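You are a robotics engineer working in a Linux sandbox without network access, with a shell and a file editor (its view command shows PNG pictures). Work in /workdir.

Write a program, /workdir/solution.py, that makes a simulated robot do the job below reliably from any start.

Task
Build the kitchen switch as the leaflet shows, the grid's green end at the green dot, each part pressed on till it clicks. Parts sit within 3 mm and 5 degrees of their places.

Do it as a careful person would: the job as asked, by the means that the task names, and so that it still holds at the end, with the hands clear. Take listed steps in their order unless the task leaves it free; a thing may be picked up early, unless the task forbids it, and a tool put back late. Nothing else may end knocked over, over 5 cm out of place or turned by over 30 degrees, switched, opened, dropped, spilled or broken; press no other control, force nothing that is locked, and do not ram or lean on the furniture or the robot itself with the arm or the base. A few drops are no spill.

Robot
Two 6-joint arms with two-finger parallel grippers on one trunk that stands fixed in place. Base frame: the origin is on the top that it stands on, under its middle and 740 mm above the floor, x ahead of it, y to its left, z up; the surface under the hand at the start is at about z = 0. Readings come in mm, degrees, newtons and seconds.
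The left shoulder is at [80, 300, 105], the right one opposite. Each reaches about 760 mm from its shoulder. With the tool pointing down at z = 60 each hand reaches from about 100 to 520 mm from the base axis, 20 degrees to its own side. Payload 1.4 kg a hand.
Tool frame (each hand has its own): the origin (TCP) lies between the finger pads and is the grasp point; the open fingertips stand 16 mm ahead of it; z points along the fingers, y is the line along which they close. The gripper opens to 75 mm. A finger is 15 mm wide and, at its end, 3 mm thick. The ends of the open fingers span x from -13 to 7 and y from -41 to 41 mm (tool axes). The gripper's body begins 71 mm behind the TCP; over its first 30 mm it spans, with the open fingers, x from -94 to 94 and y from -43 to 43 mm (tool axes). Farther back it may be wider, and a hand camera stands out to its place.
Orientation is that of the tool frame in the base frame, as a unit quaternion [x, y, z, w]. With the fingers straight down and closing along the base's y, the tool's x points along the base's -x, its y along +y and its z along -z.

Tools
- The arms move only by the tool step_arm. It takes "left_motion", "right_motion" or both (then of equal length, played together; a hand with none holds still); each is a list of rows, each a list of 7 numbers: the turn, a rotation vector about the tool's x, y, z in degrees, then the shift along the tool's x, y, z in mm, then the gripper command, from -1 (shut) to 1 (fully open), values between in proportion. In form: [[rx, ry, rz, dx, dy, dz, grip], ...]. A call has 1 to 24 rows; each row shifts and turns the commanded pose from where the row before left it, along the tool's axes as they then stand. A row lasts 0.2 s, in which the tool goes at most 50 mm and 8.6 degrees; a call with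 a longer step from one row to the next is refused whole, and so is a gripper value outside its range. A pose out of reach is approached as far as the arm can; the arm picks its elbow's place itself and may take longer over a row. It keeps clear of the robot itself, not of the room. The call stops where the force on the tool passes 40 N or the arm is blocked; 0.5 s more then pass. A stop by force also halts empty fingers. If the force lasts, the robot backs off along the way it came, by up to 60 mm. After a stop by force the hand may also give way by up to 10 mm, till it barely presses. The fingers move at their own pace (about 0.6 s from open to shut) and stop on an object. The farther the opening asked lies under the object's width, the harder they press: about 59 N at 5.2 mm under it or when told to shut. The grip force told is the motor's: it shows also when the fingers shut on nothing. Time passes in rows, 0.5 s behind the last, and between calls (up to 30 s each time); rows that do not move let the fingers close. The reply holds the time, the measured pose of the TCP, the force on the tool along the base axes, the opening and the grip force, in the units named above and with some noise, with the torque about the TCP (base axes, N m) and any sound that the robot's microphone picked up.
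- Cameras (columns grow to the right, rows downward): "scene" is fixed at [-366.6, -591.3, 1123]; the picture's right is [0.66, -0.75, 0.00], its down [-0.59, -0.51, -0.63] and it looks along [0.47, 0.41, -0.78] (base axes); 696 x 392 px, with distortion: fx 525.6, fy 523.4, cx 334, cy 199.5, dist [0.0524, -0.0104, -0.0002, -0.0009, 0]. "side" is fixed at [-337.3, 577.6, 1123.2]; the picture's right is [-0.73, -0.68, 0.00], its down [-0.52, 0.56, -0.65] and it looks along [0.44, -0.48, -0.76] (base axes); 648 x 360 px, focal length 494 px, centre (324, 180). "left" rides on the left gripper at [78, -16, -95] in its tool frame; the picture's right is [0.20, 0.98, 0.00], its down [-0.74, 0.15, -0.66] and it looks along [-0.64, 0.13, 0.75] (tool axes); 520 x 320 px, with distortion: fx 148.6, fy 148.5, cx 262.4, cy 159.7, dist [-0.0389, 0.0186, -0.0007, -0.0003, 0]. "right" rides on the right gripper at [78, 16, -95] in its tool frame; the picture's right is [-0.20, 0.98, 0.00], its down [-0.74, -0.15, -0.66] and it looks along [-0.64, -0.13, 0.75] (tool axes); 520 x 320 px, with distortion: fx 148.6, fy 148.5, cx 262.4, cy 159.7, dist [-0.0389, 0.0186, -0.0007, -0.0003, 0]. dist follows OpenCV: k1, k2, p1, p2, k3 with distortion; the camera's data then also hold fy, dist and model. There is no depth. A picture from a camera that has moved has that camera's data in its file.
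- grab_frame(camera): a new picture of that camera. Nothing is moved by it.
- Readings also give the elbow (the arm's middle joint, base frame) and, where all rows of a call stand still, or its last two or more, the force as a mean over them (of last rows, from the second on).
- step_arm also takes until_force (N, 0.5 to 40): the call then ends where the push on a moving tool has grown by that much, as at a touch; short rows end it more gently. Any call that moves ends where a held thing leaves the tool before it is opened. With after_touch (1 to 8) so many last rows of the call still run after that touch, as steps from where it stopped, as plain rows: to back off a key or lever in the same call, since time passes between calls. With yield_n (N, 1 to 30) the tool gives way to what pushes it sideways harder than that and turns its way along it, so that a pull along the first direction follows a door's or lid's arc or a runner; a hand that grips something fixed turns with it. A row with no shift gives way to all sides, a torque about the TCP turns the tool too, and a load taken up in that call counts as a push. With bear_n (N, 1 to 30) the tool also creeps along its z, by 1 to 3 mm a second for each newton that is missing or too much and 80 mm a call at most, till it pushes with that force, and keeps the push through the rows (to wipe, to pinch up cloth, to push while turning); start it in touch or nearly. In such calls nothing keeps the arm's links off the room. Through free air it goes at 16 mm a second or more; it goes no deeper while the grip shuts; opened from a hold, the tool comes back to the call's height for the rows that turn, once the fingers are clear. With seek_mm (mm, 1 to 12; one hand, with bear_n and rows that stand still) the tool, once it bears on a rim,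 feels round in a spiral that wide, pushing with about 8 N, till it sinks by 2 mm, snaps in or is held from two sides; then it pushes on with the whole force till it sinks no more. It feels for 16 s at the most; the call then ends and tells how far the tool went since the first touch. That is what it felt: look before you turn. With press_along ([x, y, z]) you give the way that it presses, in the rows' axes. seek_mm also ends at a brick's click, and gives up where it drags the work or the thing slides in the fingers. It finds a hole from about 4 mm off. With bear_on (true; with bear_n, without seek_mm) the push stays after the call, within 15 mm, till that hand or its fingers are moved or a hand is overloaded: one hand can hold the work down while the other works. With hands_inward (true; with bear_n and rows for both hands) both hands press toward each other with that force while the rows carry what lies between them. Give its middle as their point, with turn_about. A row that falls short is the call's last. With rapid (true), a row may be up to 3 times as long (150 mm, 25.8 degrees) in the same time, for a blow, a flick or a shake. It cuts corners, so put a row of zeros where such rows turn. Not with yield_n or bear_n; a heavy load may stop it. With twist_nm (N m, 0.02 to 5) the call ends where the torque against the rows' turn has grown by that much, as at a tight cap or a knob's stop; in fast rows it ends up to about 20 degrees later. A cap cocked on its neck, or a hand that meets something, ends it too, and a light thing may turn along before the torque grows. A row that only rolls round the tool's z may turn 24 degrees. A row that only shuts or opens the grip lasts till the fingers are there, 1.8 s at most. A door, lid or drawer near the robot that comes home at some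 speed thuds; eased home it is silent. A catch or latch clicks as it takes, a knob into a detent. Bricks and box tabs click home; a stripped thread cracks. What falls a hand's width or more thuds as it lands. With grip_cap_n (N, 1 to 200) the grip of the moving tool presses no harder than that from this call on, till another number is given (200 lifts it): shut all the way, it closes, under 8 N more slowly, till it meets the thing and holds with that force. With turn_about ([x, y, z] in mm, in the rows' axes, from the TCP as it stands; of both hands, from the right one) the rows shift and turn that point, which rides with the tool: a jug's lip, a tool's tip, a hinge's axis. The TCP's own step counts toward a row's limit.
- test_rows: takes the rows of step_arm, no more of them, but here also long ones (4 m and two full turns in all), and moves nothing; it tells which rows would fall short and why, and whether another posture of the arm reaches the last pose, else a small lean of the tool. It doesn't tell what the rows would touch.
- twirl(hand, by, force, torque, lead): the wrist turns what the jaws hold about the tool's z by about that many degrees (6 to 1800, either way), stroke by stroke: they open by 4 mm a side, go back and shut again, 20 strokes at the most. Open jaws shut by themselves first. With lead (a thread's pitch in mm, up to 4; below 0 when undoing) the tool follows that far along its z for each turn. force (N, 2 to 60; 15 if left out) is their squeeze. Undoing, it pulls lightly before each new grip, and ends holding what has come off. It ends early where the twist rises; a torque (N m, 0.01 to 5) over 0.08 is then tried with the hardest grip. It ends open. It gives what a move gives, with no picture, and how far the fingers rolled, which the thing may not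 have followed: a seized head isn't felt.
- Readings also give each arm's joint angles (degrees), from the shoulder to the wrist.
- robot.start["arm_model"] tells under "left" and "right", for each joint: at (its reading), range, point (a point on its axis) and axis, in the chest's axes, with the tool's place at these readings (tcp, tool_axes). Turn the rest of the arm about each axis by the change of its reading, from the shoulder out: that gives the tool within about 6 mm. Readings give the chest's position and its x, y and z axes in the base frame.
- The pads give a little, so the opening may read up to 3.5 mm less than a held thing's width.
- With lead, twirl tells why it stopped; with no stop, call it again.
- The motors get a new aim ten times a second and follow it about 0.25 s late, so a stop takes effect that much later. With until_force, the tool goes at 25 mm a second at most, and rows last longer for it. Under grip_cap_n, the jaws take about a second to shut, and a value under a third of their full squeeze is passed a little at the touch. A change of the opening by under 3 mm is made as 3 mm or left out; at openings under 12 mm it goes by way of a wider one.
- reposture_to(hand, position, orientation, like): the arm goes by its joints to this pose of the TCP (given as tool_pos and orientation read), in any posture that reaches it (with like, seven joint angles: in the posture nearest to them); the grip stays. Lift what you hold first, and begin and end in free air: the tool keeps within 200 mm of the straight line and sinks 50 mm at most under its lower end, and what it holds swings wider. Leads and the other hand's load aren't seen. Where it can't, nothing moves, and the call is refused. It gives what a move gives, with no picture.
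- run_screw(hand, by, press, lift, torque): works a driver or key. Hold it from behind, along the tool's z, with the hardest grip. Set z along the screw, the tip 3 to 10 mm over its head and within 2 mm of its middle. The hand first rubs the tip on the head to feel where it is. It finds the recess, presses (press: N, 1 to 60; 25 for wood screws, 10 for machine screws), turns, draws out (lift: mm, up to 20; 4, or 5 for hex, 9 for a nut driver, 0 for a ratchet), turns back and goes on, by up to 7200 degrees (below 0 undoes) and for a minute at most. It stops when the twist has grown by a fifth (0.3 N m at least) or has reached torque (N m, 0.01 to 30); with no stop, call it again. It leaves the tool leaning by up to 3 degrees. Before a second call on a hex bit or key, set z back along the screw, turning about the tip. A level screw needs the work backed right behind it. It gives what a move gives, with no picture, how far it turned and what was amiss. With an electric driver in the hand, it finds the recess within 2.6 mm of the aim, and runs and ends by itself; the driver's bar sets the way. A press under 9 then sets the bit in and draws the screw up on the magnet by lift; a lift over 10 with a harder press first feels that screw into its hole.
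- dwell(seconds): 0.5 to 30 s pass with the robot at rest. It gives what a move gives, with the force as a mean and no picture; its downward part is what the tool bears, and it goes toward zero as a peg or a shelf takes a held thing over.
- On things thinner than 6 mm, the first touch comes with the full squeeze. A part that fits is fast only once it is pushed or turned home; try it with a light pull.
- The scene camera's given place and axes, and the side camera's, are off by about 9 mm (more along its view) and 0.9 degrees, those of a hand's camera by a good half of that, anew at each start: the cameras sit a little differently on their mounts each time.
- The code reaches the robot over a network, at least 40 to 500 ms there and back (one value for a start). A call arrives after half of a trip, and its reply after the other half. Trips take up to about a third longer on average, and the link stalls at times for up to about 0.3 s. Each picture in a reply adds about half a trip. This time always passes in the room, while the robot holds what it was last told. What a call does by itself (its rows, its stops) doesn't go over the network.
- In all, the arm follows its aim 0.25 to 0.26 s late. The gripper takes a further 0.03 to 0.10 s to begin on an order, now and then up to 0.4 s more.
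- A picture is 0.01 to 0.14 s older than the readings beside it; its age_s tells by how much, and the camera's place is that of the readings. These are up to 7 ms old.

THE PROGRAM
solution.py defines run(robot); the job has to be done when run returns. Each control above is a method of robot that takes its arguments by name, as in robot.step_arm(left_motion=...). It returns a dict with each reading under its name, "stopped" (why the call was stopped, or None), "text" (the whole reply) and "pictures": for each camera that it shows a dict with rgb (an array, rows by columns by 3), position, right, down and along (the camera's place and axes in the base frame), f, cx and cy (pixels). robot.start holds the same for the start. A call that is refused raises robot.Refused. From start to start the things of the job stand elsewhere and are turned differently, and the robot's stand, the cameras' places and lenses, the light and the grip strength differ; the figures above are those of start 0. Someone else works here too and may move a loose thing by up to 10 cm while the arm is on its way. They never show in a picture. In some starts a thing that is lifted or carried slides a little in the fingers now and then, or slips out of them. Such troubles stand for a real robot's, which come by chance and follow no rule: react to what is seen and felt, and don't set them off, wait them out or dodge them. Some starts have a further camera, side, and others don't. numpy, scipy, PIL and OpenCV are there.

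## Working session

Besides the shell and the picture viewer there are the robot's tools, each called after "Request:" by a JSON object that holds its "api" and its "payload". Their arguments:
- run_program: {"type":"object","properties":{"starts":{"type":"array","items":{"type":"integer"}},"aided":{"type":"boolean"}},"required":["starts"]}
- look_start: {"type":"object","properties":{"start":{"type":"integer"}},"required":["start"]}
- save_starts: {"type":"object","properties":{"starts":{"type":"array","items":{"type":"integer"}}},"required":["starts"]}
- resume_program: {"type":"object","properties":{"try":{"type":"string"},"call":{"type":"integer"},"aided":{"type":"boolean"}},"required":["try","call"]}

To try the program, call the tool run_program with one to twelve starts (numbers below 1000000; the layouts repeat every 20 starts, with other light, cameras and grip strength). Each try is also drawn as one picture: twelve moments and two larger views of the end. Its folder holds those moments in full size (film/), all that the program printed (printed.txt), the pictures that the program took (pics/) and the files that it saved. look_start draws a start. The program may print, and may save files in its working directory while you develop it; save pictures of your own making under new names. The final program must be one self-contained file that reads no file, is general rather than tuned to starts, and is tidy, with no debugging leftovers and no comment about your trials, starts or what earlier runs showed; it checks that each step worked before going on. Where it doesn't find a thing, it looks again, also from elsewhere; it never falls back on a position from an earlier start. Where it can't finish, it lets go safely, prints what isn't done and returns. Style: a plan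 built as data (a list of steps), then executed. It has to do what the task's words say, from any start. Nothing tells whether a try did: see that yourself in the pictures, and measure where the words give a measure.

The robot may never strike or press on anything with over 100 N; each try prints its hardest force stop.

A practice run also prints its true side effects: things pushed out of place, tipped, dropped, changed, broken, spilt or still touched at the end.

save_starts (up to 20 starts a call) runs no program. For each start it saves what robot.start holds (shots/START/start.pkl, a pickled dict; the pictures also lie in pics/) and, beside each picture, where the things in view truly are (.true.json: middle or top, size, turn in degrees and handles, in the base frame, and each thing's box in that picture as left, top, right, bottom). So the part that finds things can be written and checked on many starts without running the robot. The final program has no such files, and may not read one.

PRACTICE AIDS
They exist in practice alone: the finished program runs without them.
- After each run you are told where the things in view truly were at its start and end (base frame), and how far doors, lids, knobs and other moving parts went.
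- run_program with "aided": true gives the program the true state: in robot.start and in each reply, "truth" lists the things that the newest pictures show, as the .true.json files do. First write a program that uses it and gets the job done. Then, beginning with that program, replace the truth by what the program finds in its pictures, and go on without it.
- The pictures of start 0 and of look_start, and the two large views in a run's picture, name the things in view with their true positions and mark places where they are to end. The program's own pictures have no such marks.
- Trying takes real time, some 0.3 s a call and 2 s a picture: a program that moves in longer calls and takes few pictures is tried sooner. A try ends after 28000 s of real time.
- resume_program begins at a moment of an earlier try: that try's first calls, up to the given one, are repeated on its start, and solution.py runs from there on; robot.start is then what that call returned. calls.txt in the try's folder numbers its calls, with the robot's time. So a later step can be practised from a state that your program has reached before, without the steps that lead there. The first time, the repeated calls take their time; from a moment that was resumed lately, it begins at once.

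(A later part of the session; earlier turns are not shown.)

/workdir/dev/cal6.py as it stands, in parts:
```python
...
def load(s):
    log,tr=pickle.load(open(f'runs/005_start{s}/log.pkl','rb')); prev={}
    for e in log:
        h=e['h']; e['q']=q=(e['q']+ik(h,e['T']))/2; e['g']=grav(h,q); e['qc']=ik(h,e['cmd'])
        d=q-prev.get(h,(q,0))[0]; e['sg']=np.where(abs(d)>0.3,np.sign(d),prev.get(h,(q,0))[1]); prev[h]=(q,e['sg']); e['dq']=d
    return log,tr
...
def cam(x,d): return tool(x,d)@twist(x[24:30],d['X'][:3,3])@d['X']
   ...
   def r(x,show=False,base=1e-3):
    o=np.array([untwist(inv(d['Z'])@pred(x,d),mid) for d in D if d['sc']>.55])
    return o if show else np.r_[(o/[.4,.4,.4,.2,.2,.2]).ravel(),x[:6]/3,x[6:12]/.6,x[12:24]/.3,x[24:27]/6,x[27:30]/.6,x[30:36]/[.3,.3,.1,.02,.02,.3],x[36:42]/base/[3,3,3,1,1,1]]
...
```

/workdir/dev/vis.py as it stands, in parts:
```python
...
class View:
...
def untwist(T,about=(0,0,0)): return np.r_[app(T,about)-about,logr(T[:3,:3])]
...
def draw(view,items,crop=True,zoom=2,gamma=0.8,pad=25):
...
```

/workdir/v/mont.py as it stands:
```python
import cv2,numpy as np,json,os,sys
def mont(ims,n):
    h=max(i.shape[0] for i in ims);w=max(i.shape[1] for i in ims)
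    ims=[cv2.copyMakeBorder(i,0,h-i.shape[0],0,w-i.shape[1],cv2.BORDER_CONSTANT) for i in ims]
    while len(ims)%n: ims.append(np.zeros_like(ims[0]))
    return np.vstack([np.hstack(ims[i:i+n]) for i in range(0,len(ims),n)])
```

```bash
cd /workdir; cat > dev/cal8.py <<'E'
import sys,pickle;sys.path[:0]=['dev','v']
from cal6 import *
from mont import mont
out=pickle.load(open('dev/cal6.pkl','rb'))
np.set_printoptions(precision=1)
s,h=0,'right'
log,tr=load(s); x,TB,ZZ=out[s,h]; ims=[]
for e,(Z,sc) in zip([e for e in log if e['h']==h and e['tag']=='cal'],ZZ):
    Zp=inv(cam(x,e))@TB; r=untwist(inv(Z)@Zp,mid)
    print(round(sc,2),r,'eye',inv(Z)[:3,3].round(),'q',e['q'].round(),'dq',e['dq'].round())
    if abs(r[0])>1.5 and len(ims)<2: ims.append(draw(View(e['p']),[(B,Z),(B,Zp)],zoom=1.6))
cv2.imwrite('v/a.png',mont(ims,2))
E
python3 dev/cal8.py
```

```text
0.78 [ 1.4  0.1  0.6 -0.2 -0.1 -0. ] eye [-46. -84. 165.] q [ 36.   6. 106.  50.  82.  35.] dq [0. 0. 0. 0. 0. 0.]
0.78 [-0.4 -0.1 -0.   0.  -0.   0. ] eye [-83. -90. 182.] q [ 54.  11.  89.  65. 106.  28.] dq [ 18.   6. -16.  15.  24.  -7.]
0.78 [-0.1 -0.4 -0.6 -0.  -0.1  0.1] eye [-158.  -33.  146.] q [ 63.   6. 102.  62. 121.  87.] dq [ 9. -5. 12. -3. 15. 59.]
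0.71 [ 2.8  0.  -0.5  0.3  0.   0.2] eye [-143.  -67.  153.] q [ 57.   5. 103.  61. 109.  72.] dq [ -5.  -1.   2.  -1. -12. -16.]
0.83 [ 0.3 -0.3 -0.2  0.2 -0.  -0.1] eye [-36. -63. 201.] q [ 65.  29.  75.  74. 118. -22.] dq [  8.  24. -29.  13.   9. -94.]
0.81 [-2.3  0.3 -0.6  0.1 -0.7 -0. ] eye [ 52. -32. 199.] q [ 59.   8. 102.  61.  92. -86.] dq [ -7. -21.  27. -13. -25. -63.]
0.67 [-0.   0.7  0.4  0.1 -0.6 -0.1] eye [ -49. -159.  126.] q [ 61. -10. 123.  37. 115.   7.] dq [  2. -18.  21. -23.  22.  93.]
0.76 [-0.4  0.2 -0.1  0.3 -0.2  0. ] eye [-140.  -31.  184.] q [ 53.   6.  97.  68. 105.  85.] dq [ -8.  16. -26.  31. -10.  78.]
0.75 [ 0.8 -0.2  0.   0.1 -0.1 -0.1] eye [-40. -83. 160.] q [ 57.  20.  87.  62. 113.   1.] dq [  4.  14. -10.  -6.   7. -84.]
0.7 [-0.1 -0.3  0.1  0.3 -0.2 -0.1] eye [-167.  -58.  201.] q [ 59.  16.  80.  83. 105.  70.] dq [ 2. -4. -7. 21. -8. 69.]
0.82 [-1.1 -0.3  0.4  0.5 -0.3 -0.1] eye [-111.  -32.  234.] q [45. 17. 77. 84. 92. 66.] dq [-14.   0.  -3.   1. -13.  -4.]
0.8 [-2.4  0.4 -0.2 -0.1 -0.6 -0.2] eye [ 98. -36. 201.] q [ 47.   4.  99.  65.  76. -91.] dq [   2.  -12.   22.  -19.  -16. -158.]
0.76 [-0.2 -0.6  0.  -0.3 -0.1  0.2] eye [  -7. -169.  199.] q [ 66. -10. 111.  54. 106. -25.] dq [ 19. -14.  13. -10.  30.  66.]
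0.87 [ 0.3  0.1  1.8 -0.2 -0.1 -0. ] eye [  -2. -102.  190.] q [26. 13. 98. 63. 68. 22.] dq [-40.  23. -14.   9. -38.  48.]
0.85 [ 0.   1.5  0.9  0.3 -0.2 -0.2] eye [-36.  -5. 215.] q [29. 19. 88. 78. 75. 71.] dq [  3.   5. -10.  15.   8.  48.]
0.74 [ 0.  -0.3 -0.  -0.1 -0.2  0. ] eye [  -3. -149.  158.] q [ 54.  -4. 113.  47.  97. -15.] dq [ 25. -22.  25. -31.  21. -86.]
0.83 [ 0.2 -0.2 -0.4 -0.3  0.  -0. ] eye [ 20. -73. 221.] q [ 62.  13.  89.  68.  99. -51.] dq [  8.  17. -23.  21.   2. -35.]
0.74 [ 0.3  0.1  0.9 -0.2 -0.3  0.1] eye [ -50. -151.  147.] q [ 41. -17. 125.  39.  93.  27.] dq [-21. -30.  36. -29.  -6.  78.]
0.72 [ 1.6  0.  -1.3  0.1  0.3  0.1] eye [-154.  -41.  225.] q [ 57.  -5. 104.  66. 102. 101.] dq [ 16.  12. -21.  27.   9.  74.]
0.77 [-1.5 -0.3 -0.2  0.2 -0.1  0.2] eye [-75. -85. 161.] q [ 57.  19.  85.  66. 113.  18.] dq [  0.  24. -19.   0.  11. -83.]
```

View /workdir/v/a.png

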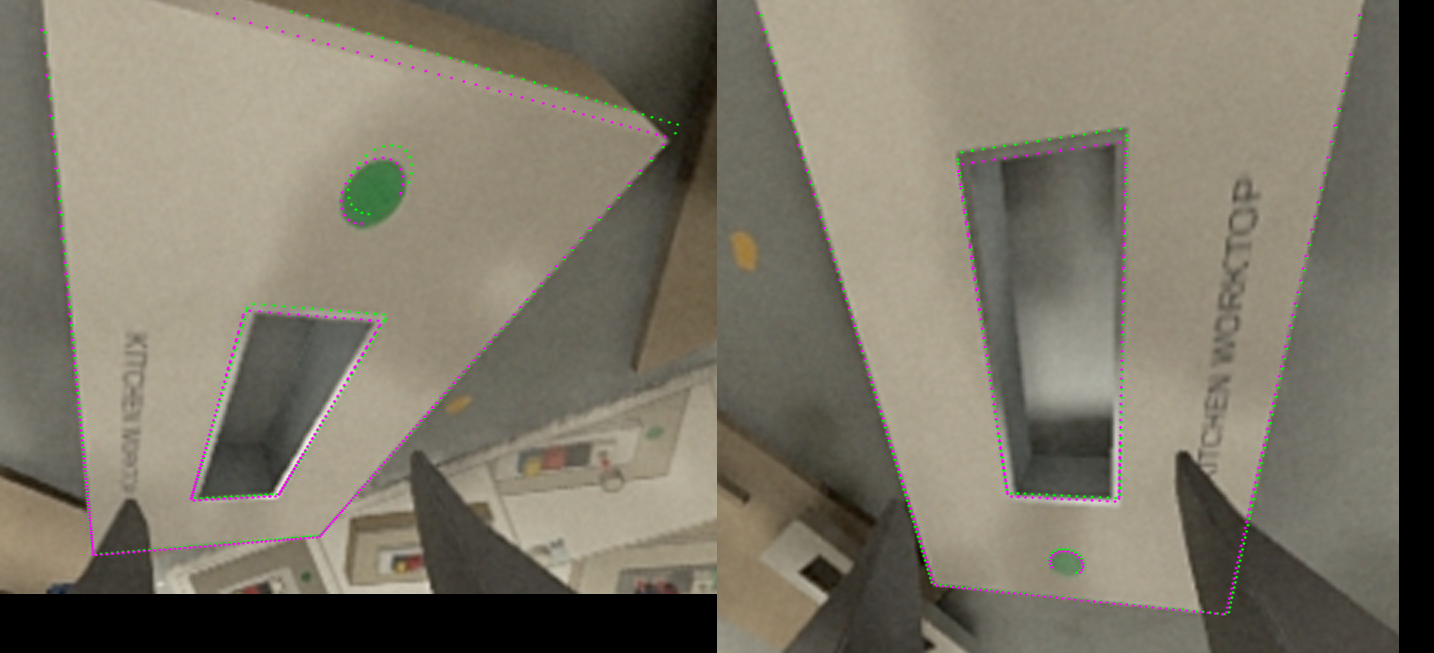

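```bash
cd /workdir; ls; ls dev; wc -l dev/*.py; cat dev/base.py
```

```text
dev
pics
runs
shots
solution.py
start0
v
__pycache__
base.py
cal1.pkl
cal1.py
cal2.pkl
cal2.py
cal3.py
cal4.py
cal5.py
cal6.pkl
cal6.py
cal7.py
cal8.py
collect1.py
dims.py
kin0.py
t1.py
t2.py
t3.py
vis.py
   76 dev/base.py
   22 dev/cal1.py
   21 dev/cal2.py
   40 dev/cal3.py
   17 dev/cal4.py
   24 dev/cal5.py
   44 dev/cal6.py
   20 dev/cal7.py
   12 dev/cal8.py
   48 dev/collect1.py
   31 dev/dims.py
   19 dev/kin0.py
   16 dev/t1.py
    9 dev/t2.py
    7 dev/t3.py
  129 dev/vis.py
  535 total
import numpy as np, cv2
from scipy.spatial.transform import Rotation as Rot
np.set_printoptions(precision=2,suppress=True,linewidth=160)
UP=np.array([0,0,1.])
def unit(v): v=np.asarray(v,float); return v/np.linalg.norm(v)
def rv(v): return Rot.from_rotvec(np.radians(np.asarray(v,float))).as_matrix()
def rx(a): return rv([a,0,0])
def ry(a): return rv([0,a,0])
def rz(a): return rv([0,0,a])
def logr(R): return np.degrees(Rot.from_matrix(R).as_rotvec())
def pose(R=None,p=(0,0,0)):
    T=np.eye(4)
    if R is not None: T[:3,:3]=R
    T[:3,3]=p; return T
def inv(T): return pose(T[:3,:3].T,-T[:3,:3].T@T[:3,3])
def app(T,P): return np.asarray(P,float)@T[:3,:3].T+T[:3,3]
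def frame(z,y,p):
    z=unit(z); x=unit(np.cross(y,z)); return pose(np.column_stack([x,np.cross(z,x),z]),p)
SIDE={'left':1,'right':-1}
R0=np.array([[0,0,1.],[0,1,0],[-1,0,0]])
FA=np.degrees(np.arctan2(60,245)); FL=np.hypot(60,245)
LO=np.array([-148,-88,2,-88,2,-118.]); HI=np.array([173,118,175,88,178,118.])
def fk(h,q,links=False):
    s=SIDE[h]
    T=pose(rz(-s*q[0]),(60,300*s,105))@pose(ry(q[1]),(20,0,0)); a=T
    T=T@pose(ry(q[2]-90),(0,0,264)); b=T
    T=T@pose(ry(q[3]),(245,0,60)); c=T
    T=T@pose(rz(s*(q[4]-90)),(74,0,0)); d=T
    T=T@pose(rx(-s*q[5]))@pose(R0,(166.3,0,-44))
    return (T,a,b,c,d) if links else T
def ik(h,T):
    s=SIDE[h]; W=app(T,(-44,0,-166.3))-(60,300*s,105)
    a=np.degrees(np.arctan2(W[1],W[0])); R=rz(-a)@T[:3,:3]; z=R[:,2]
    b=np.degrees(np.arcsin(np.clip(z[1],-1,1))); p=np.degrees(np.arctan2(-z[2],z[0]))
    M=(ry(p)@rz(b)).T@R@R0.T; c=np.degrees(np.arctan2(M[2,1],M[1,1]))
    r=np.hypot(W[0],W[1])-20-74*np.cos(np.radians(p)); u=W[2]+74*np.sin(np.radians(p)); D=np.hypot(r,u)
    k=(264**2+D*D-FL**2)/(2*264*D)
    if abs(k)>1: return None
    q2=np.degrees(np.arctan2(r,u)-np.arccos(k))
    e=np.array([r,u])-264*np.array([np.sin(np.radians(q2)),np.cos(np.radians(q2))])
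    f=np.degrees(np.arctan2(-e[1],e[0]))+FA
    return np.array([-s*a,q2,f-q2+90,p-f,90+s*b,-s*c])
def margin(q): return -99 if q is None else min((q-LO).min(),(HI-q).min())
def camT(p): 
    R=np.column_stack([p['right'],p['down'],p['along']]); U,_,V=np.linalg.svd(R); return pose(U@V,p['position'])
class Arm:
    def __init__(s,robot,h):
        s.robot=robot;s.h=h;s.read(robot.start);s.cmd=s.T.copy();s.grip=1
    def read(s,r):
        h=s.h
        s.T=pose(Rot.from_quat(r[h+'_orientation']).as_matrix(),r[h+'_tool_pos'])
        s.q=np.delete(r[h+'_joint angles'],2); s.F=np.array(r[h+'_force']); s.open=r[h+'_opening']; s.r=r
    def send(s,poses,**kw):
        for i in range(0,len(poses),24):
            rows=[]
            for P in poses[i:i+24]:
                D=inv(s.cmd)@P; rows.append([*map(float,logr(D[:3,:3])),*map(float,D[:3,3]),float(s.grip)]); s.cmd=P
            r=s.robot.step_arm(**{s.h+'_motion':rows},**kw); s.read(r)
            if r['stopped']: print('STOP',r['stopped']); s.cmd=s.T.copy(); break
        return r
    def line(s,T,mm=35,deg=7,**kw):
        A=s.cmd; w=logr(A[:3,:3].T@T[:3,:3]); d=T[:3,3]-A[:3,3]
        n=int(max(1,np.ceil(np.linalg.norm(d)/mm),np.ceil(np.linalg.norm(w)/deg)))
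        return s.send([pose(A[:3,:3]@rv(w*t),A[:3,3]+d*t) for t in np.arange(1,n+1)/n],**kw)
    def joint(s,T,mm=35,deg=7):
        a=ik(s.h,s.cmd); b=ik(s.h,T); assert margin(b)>0,b
        n=3
        while True:
            P=[fk(s.h,a+(b-a)*t) for t in (1-np.cos(np.pi*np.arange(n+1)/n))/2]
            D=[inv(x)@y for x,y in zip(P,P[1:])]
            if all(np.linalg.norm(d[:3,3])<mm and np.linalg.norm(logr(d[:3,:3]))<deg for d in D): break
            n+=1
        return s.send(P[1:]+[P[-1]]*2)
    def shut(s,g,**kw):
        s.grip=g; return s.send([s.cmd],**kw)
    def snap(s): return s.robot.grab_frame(camera=s.h)['pictures'][s.h]
```

```bash
cd /workdir; cat dev/vis.py; cat dev/cal1.py dev/cal2.py dev/cal3.py
```

```text
from base import *
from scipy.spatial import ConvexHull
from functools import cached_property
import itertools

class Solid:
    def __init__(s, pts, paint='dark'):
        pts=np.asarray(pts,float); hull=ConvexHull(pts)
        _,first=np.unique(hull.equations.round(4)+0.0,axis=0,return_index=True)
        s.planes=hull.equations[first]; s.verts=pts[hull.vertices]; s.paint=paint
    def edges(s):
        on=np.abs(s.verts@s.planes[:,:3].T+s.planes[:,3])<1e-3
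        for i,j in itertools.combinations(range(len(s.verts)),2):
            f=np.flatnonzero(on[i]&on[j])
            if len(f)>=2: yield s.verts[i],s.verts[j],s.planes[f[0],:3],s.planes[f[1],:3]
def loft(paint,*levels,at=(0,0)):
    return Solid([(at[0]+a*x/2,at[1]+b*y/2,z) for x,y,z in levels for a in(-1,1) for b in(-1,1)],paint)
def box(paint,x,y,z0,z1,at=(0,0)): return loft(paint,(x,y,z0),(x,y,z1),at=at)
def drum(paint,*levels,at=(0,0),n=24):
    a=np.arange(n)*2*np.pi/n
    return Solid([(at[0]+d/2*np.cos(t),at[1]+d/2*np.sin(t),z) for d,z in levels for t in a],paint)
def ring(paint,x,y,ix,iy,z0,z1):
    return [p for k in(-1,1) for p in (box(paint,x,(y-iy)/2,z0,z1,(0,k*(y+iy)/4)),box(paint,(x-ix)/2,iy,z0,z1,(k*(x+ix)/4,0)))]

class Shape:
    def __init__(s, solids, step):
        s.solids=solids; s.step=step
        s.planes=np.vstack([p.planes for p in solids]).astype(np.float32)
        s.first=np.cumsum([0]+[len(p.planes) for p in solids[:-1]])
        s.verts=np.vstack([p.verts for p in solids])
        s.mid=(s.verts.min(0)+s.verts.max(0))/2; s.radius=np.linalg.norm(s.verts-s.mid,axis=1).max()
    def depths(s,P):
        return np.maximum.reduceat(P.astype(np.float32)@s.planes[:,:3].T+s.planes[:,3],s.first,axis=-1)
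    def gap(s,P): return s.depths(P).min(-1)
    def paint_at(s,P):
        d=s.depths(P); names=np.array([p.paint for p in s.solids])
        return np.where(d.min(-1)<1e-4,names[d.argmin(-1)],'')
    def hides(s,P,eye):
        a=P.astype(np.float32)@s.planes[:,:3].T+s.planes[:,3]+0.04; b=(s.planes[:,:3]@eye+s.planes[:,3]+0.04).astype(np.float32)
        t=a/np.where(np.abs(a-b)<1e-6,1e-6,a-b)
        enter=np.maximum.reduceat(np.where(a>0,np.where(b>0,2,t),0),s.first,axis=1)
        leave=np.minimum.reduceat(np.where(b>0,t,1),s.first,axis=1)
        return (enter<leave).any(1)
    @cached_property
    def lines(s):
        rows=[]
        for p in s.solids:
            for a,b,n1,n2 in p.edges():
                L=np.linalg.norm(b-a)
                if L<0.5: continue
                k=max(1,int(round(L/s.step))); d=(b-a)/L
                for t in (np.arange(k)+.5)/k: rows.append([*(a+(b-a)*t),*d,*n1,*n2,L/k])
        E=np.array(rows); P,D,N1,N2=E[:,:3],E[:,3:6],E[:,6:9],E[:,9:12]
        a=np.radians(np.arange(0,360,15)+7)
        C=s.paint_at(P[:,None]+0.3*(N1[:,None]*np.cos(a)[:,None]+np.cross(D,N1)[:,None]*np.sin(a)[:,None]))
        filled=(C!='').sum(1); mixed=np.array([len(set(c)-{''})>1 for c in C])
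        smooth=(N1*N2).sum(1)>0.93
        keep=(filled<len(a))&(mixed|(filled!=len(a)//2)|smooth)
        _,once=np.unique((P*2+0.137).round(),axis=0,return_index=True)
        keep&=np.isin(np.arange(len(P)),once)
        weight=E[:,12]*np.where(mixed|(filled<=len(a)//2),1,0.4)
        return P[keep],D[keep],N1[keep],N2[keep],smooth[keep],weight[keep]
    def outline(s,eye):
        P,D,N1,N2,smooth,w=s.lines; V=eye-P
        ok=~smooth|((V*N1).sum(1)*(V*N2).sum(1)<0)
        ok[ok]=~s.hides(P[ok],eye)
        return P[ok],D[ok],w[ok]

ZOOM=2
_maps={}
class View:
    def __init__(s,pic,T=None):
        s.rgb=pic['rgb']; h,w=s.rgb.shape[:2]; s.T=camT(pic) if T is None else T
        s.f=pic['f']*ZOOM; s.c=np.array([pic['cx'],pic['cy']])*ZOOM-0.5; s.size=np.array([w,h])*ZOOM
        key=(pic['f'],w,h)
        if key not in _maps:
            K=np.array([[pic['f'],0,pic['cx']-.5],[0,pic.get('fy',pic['f']),pic['cy']-.5],[0,0,1]])
            K2=np.array([[s.f,0,s.c[0]],[0,s.f,s.c[1]],[0,0,1]])
            _maps[key]=cv2.initUndistortRectifyMap(K,np.asarray(pic.get('dist',np.zeros(5)),float),None,K2,tuple(s.size),cv2.CV_32FC1)
        s.img=cv2.remap(s.rgb.astype(np.float32),*_maps[key],cv2.INTER_CUBIC,borderMode=cv2.BORDER_REPLICATE)
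    def pixels(s,C): return C[...,:2]/np.maximum(C[...,2:],1)*s.f+s.c
    def inside(s,uv,m=6): return ((uv>m)&(uv<s.size-m)).all(-1)
    def sample(s,img,uv):
        uv=uv.astype(np.float32); return cv2.remap(img,uv[...,0],uv[...,1],cv2.INTER_LINEAR,borderMode=cv2.BORDER_REPLICATE)
    def edge_points(s,shape,Z,others=()):
        """Z: shape in camera frame."""
        P,D,w=shape.outline(inv(Z)[:3,3]); C=app(Z,P); uv=s.pixels(C)
        ok=(C[:,2]>15)&s.inside(uv)
        for sh,Zo in others:
            O=inv(Zo); ok[ok]=~sh.hides(app(O,C[ok]),O[:3,3])
        P,C,uv,w=P[ok],C[ok],uv[ok],w[ok]
        t=s.pixels(C+D[ok]@Z[:3,:3].T*0.1)-uv; L=np.linalg.norm(t,axis=1)+1e-9; t/=L[:,None]
        return P,uv,np.column_stack([-t[:,1],t[:,0]]),w*L*10/ZOOM
    def find_edges(s,uv,n,reach):
        o=np.arange(-reach-2,reach+2.1); t=np.column_stack([n[:,1],-n[:,0]])
        prof=sum(s.sample(s.img,uv[:,None]+n[:,None]*o[:,None]+t[:,None]*k) for k in(-3,-1,1,3))/4
        g=np.linalg.norm(prof[:,2:]-prof[:,:-2],axis=2)/np.sqrt(prof[:,1:-1].mean(2)+15)
        a,b,c=g[:,:-2],g[:,1:-1],g[:,2:]
        peak=(b>a)&(b>=c)
        at=o[2:-2]+np.where(peak,0.5*(a-c)/np.minimum(a-2*b+c,-1e-6),0)
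        return at,np.where(peak,b**2/(b**2+1.0**2),0)
def twist(x,about=(0,0,0)):
    R=rv(x[3:]); return pose(R,x[:3]+np.asarray(about)-R@about)
def untwist(T,about=(0,0,0)): return np.r_[app(T,about)-about,logr(T[:3,:3])]
def edge_rows(view,shape,Z,P,n):
    C=app(Z,P); z=C[:,2:]
    g=np.column_stack([n,-(n*C[:,:2]).sum(1)/z[:,0]])*view.f/z@Z[:3,:3]
    return np.hstack([g,np.cross(P-shape.mid,g)*np.pi/180])
def fit1(view,shape,Z,reaches=(16,10,6,4,3),others=(),prior=(20,20,20,10,10,10),full=False):
    Z0=Z; W0=np.diag(1/np.array(prior,float)**2)
    for reach in reaches:
        P,uv,n,w=view.edge_points(shape,Z,others)
        if len(P)<8: return (Z,0,None) if full else (Z,0)
        at,st=view.find_edges(uv,n,reach)
        for sig in (reach*0.5,reach*0.35,reach*0.25):
            r=at-((view.pixels(app(Z,P))-uv)*n).sum(1)[:,None]
            k=st*np.exp(-0.5*(r/sig)**2); tot=k.sum(1); e=(k*r).sum(1)/(tot+1e-9); wt=w*tot/(tot+0.15)/(sig**2*4)
            J=edge_rows(view,shape,Z,P,n); H=J.T@(J*wt[:,None])
            x=np.linalg.solve(H+W0,J.T@(wt*e)-W0@untwist(inv(Z0)@Z,shape.mid)); Z=Z@twist(x,shape.mid)
    score=(w*k.max(1)).sum()/w.sum()
    return (Z,score,dict(P=P,n=n,m=view.pixels(app(Z@inv(twist(x,shape.mid)),P))+n*e[:,None],w=wt,H=H,e=e)) if full else (Z,score)
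def draw(view,items,crop=True,zoom=2,gamma=0.8,pad=25):
    im=(255*(view.img.clip(0,255)/255)**gamma).astype(np.uint8)[...,::-1]
    U=[view.edge_points(sh,Z)[1] for sh,Z in items]; A=np.vstack(U)
    lo,hi=(np.maximum(A.min(0)-pad,0).astype(int),np.minimum(A.max(0)+pad,view.size).astype(int)) if crop and len(A) else (np.zeros(2,int),view.size)
    im=cv2.resize(im[lo[1]:hi[1],lo[0]:hi[0]],None,fx=zoom,fy=zoom,interpolation=cv2.INTER_CUBIC)
    for u,col in zip(U,itertools.cycle([(0,255,0),(255,0,255),(0,255,255),(255,255,0),(0,128,255)])):
        for p in (u-lo+.5)*zoom-.5: cv2.circle(im,(int(p[0]*8),int(p[1]*8)),6,col,-1,cv2.LINE_AA,3)
    return im
import sys,pickle;sys.path[:0]=['dev','v']
from vis import *
from mont import mont
from scipy.optimize import least_squares
def block(ox=107,oy=40,ix=103,iy=35,dx=-88,dd=17,top=33):
    return Shape(ring('beige',230,140,ox,oy,top,45)+ring('wood',230,140,ox,oy,0,top)+ring('grey',ox,oy,ix,iy,5,45)+[drum('green',(dd,45),(dd,45.1),at=(dx,0))],3)
def fingers(op):
    return Shape([Solid([(x,k*(op/2+y),z) for x,y,z in [(3,-1,18),(-13,-1,18),(3,5,18),(-13,5,18),(20,-1,-71),(-95,-1,-71),(20,30,-71),(-95,30,-71)]]) for k in(-1,1)]+[box('dark',120,170,-200,-65,(-38,0))],3)
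if __name__=='__main__':
  B=block(); out={}; ims=[]
  for s in (0,8,17):
    log,tr=pickle.load(open(f'runs/004_start{s}/log.pkl','rb'))
    b=tr['switch mounting block']; TB=pose(rz(b['yaw']),(*b['centre'][:2],0))
    for i,e in enumerate(log):
        if e['tag']!='cal': continue
        v=View(e['p']); Z0=inv(v.T)@TB; oth=[(fingers(e['open']),inv(v.T)@e['T'])]
        best=max((fit1(v,B,pose(rv([a,c,0]))@Z0,(24,16,10,6,4,3),oth,full=True) for a in(-3,0,3) for c in(-3,0,3)),key=lambda r:r[1])
        out[s,i]=best
        E=inv(e['T'])@TB@inv(best[0])@inv(v.T)@e['T']
        if s==0: print(s,i,e['h'],round(best[1],2),untwist(E))
        if s==0 and i%12==0: ims.append(draw(v,[(B,best[0])],zoom=1.5))
  pickle.dump(out,open('dev/cal1.pkl','wb')); cv2.imwrite('v/a.png',mont(ims,2))
import sys,pickle;sys.path[:0]=['dev','v']
from dims import *
from cal1 import fingers
def block(ox=112,oy=44,ix=106.5,iy=38,dx=-91,dd=18,top=33,X=230,Y=140,floor=8):
    return Shape(ring('beige',X,Y,ox,oy,top,45)+ring('wood',X,Y,ox,oy,0,top)+ring('grey',ox,oy,ix,iy,0,45)+[box('grey',ix,iy,0,floor),drum('green',(dd,45),(dd,45.1),at=(dx,0))],3)
if __name__=='__main__':
  old=pickle.load(open('dev/cal1.pkl','rb')); B=block(); res={}
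  for s in (0,8,17):
    log,tr=pickle.load(open(f'runs/004_start{s}/log.pkl','rb')); obs=[];keys=[]
    b=tr['switch mounting block']; TB=pose(rz(b['yaw']),(*b['centre'][:2],0))
    for i,e in enumerate(log):
        if e['tag']!='cal': continue
        v=View(e['p']); oth=[(fingers(e['open']),inv(v.T)@e['T'])]; Z0=inv(v.T)@TB
        Z,sc=fit1(v,B,old[s,i][0],(10,8,6,4,3),oth)
        if sc<0.5: Z,sc=max([(Z,sc)]+[fit1(v,B,pose(rv([a,c,0]))@Z0,(24,16,10,8,6,4,3),oth) for a in(-3,0,3) for c in(-3,0,3)],key=lambda r:r[1])
        obs.append([v,Z,oth]);keys.append(i)
    par=fitdims(block,dict(ox=112,oy=44,ix=106.5,iy=38,dx=-91,dd=18,top=33,Y=140,floor=8),'ox oy ix iy dx dd top Y floor'.split(),obs,iters=5)
    Bf=block(**par)
    for i,o in zip(keys,obs): res[s,i]=fit1(o[0],Bf,o[1],(4,3,3),o[2],full=True)
    print(np.array([res[s,i][1] for i in keys]))
  pickle.dump(res,open('dev/cal2.pkl','wb'))
import sys,pickle;sys.path[:0]=['dev','v']
from vis import *
from scipy.optimize import least_squares
res=pickle.load(open('dev/cal2.pkl','rb'))
def axes(h,q):
    T,a,b,c,d=fk(h,q,True); s=SIDE[h]
    O=[np.array([60,300*s,105.]),a[:3,3],b[:3,3],c[:3,3],d[:3,3],d[:3,3]]
    A=[-s*UP,a[:3,1],b[:3,1],c[:3,1],s*d[:3,2],-s*d[:3,0]]
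    return T,np.array(O),np.array(A),(a,b,c,d)
def grav(h,q):
    T,O,A,(a,b,c,d)=axes(h,q)
    m=[(1,1.2,app(a,(0,0,132))),(2,1.0,app(b,(122,0,50))),(3,0.45,app(c,(60,0,50))),(4,0.4,app(d,(35,0,0))),(5,0.7,app(T,(-38,0,-80)))]
    return np.array([sum(A[j]@np.cross(p-O[j],(0,0,-9.81*k))/1000 for l,k,p in m if l>=j) for j in range(6)])
def load(s,h):
    log,tr=pickle.load(open(f'runs/004_start{s}/log.pkl','rb')); D=[]; prev=None
    for i,e in enumerate(log):
        if e['h']!=h: continue
        q=ik(h,e['T'])
        if e['tag']=='cal' and res[s,i][1]>0.5:
            D.append(dict(q=q,dq=q-prev,g=grav(h,q),X=inv(e['T'])@camT(e['p']),Z=res[s,i][0],H=res[s,i][2]['H'],qc=ik(h,e['cmd']),tq=e['tq'],F=e['F']))
        prev=q
    return D,tr['switch mounting block']
if __name__=='__main__':
 mid=np.array([0,0,22.5])
 for s in (0,8,17):
  for h in SIDE:
    D,b=load(s,h); TB=pose(rz(b['yaw']),(*b['centre'][:2],0))
    for mode in (0,1,2):
      def r(x,show=False):
        out=[]
        for d in D:
            dq=x[:6]+(mode>0)*x[6:12]*d['g']+(mode>1)*(x[12:18]*np.tanh(d['g']/0.05)+x[18:24]*np.sign(d['dq']))
            Z=inv(fk(h,d['q']+dq)@twist(x[24:30],d['X'][:3,3])@d['X'])@TB@twist(x[30:36])
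            out.append(untwist(inv(d['Z'])@Z,mid))
        out=np.array(out)
        if show: return out
        return np.r_[(out/[.5,.5,.5,.25,.25,.25]).ravel(),x[:24]/3,x[24:27]/4,x[27:30]/.5,x[30:36]/[.3,.3,.1,.02,.02,.3]]
      x=least_squares(r,np.zeros(36),loss='soft_l1').x; o=r(x,True)
      print(s,h,mode,'rms',np.sqrt((o**2).mean(0)),'med',np.median(abs(o),0))
      if mode>0: print('    off',x[:6],'k',x[6:12],*(['bg',x[12:18],'bd',x[18:24]] if mode>1 else []),'cam',x[24:30])
```

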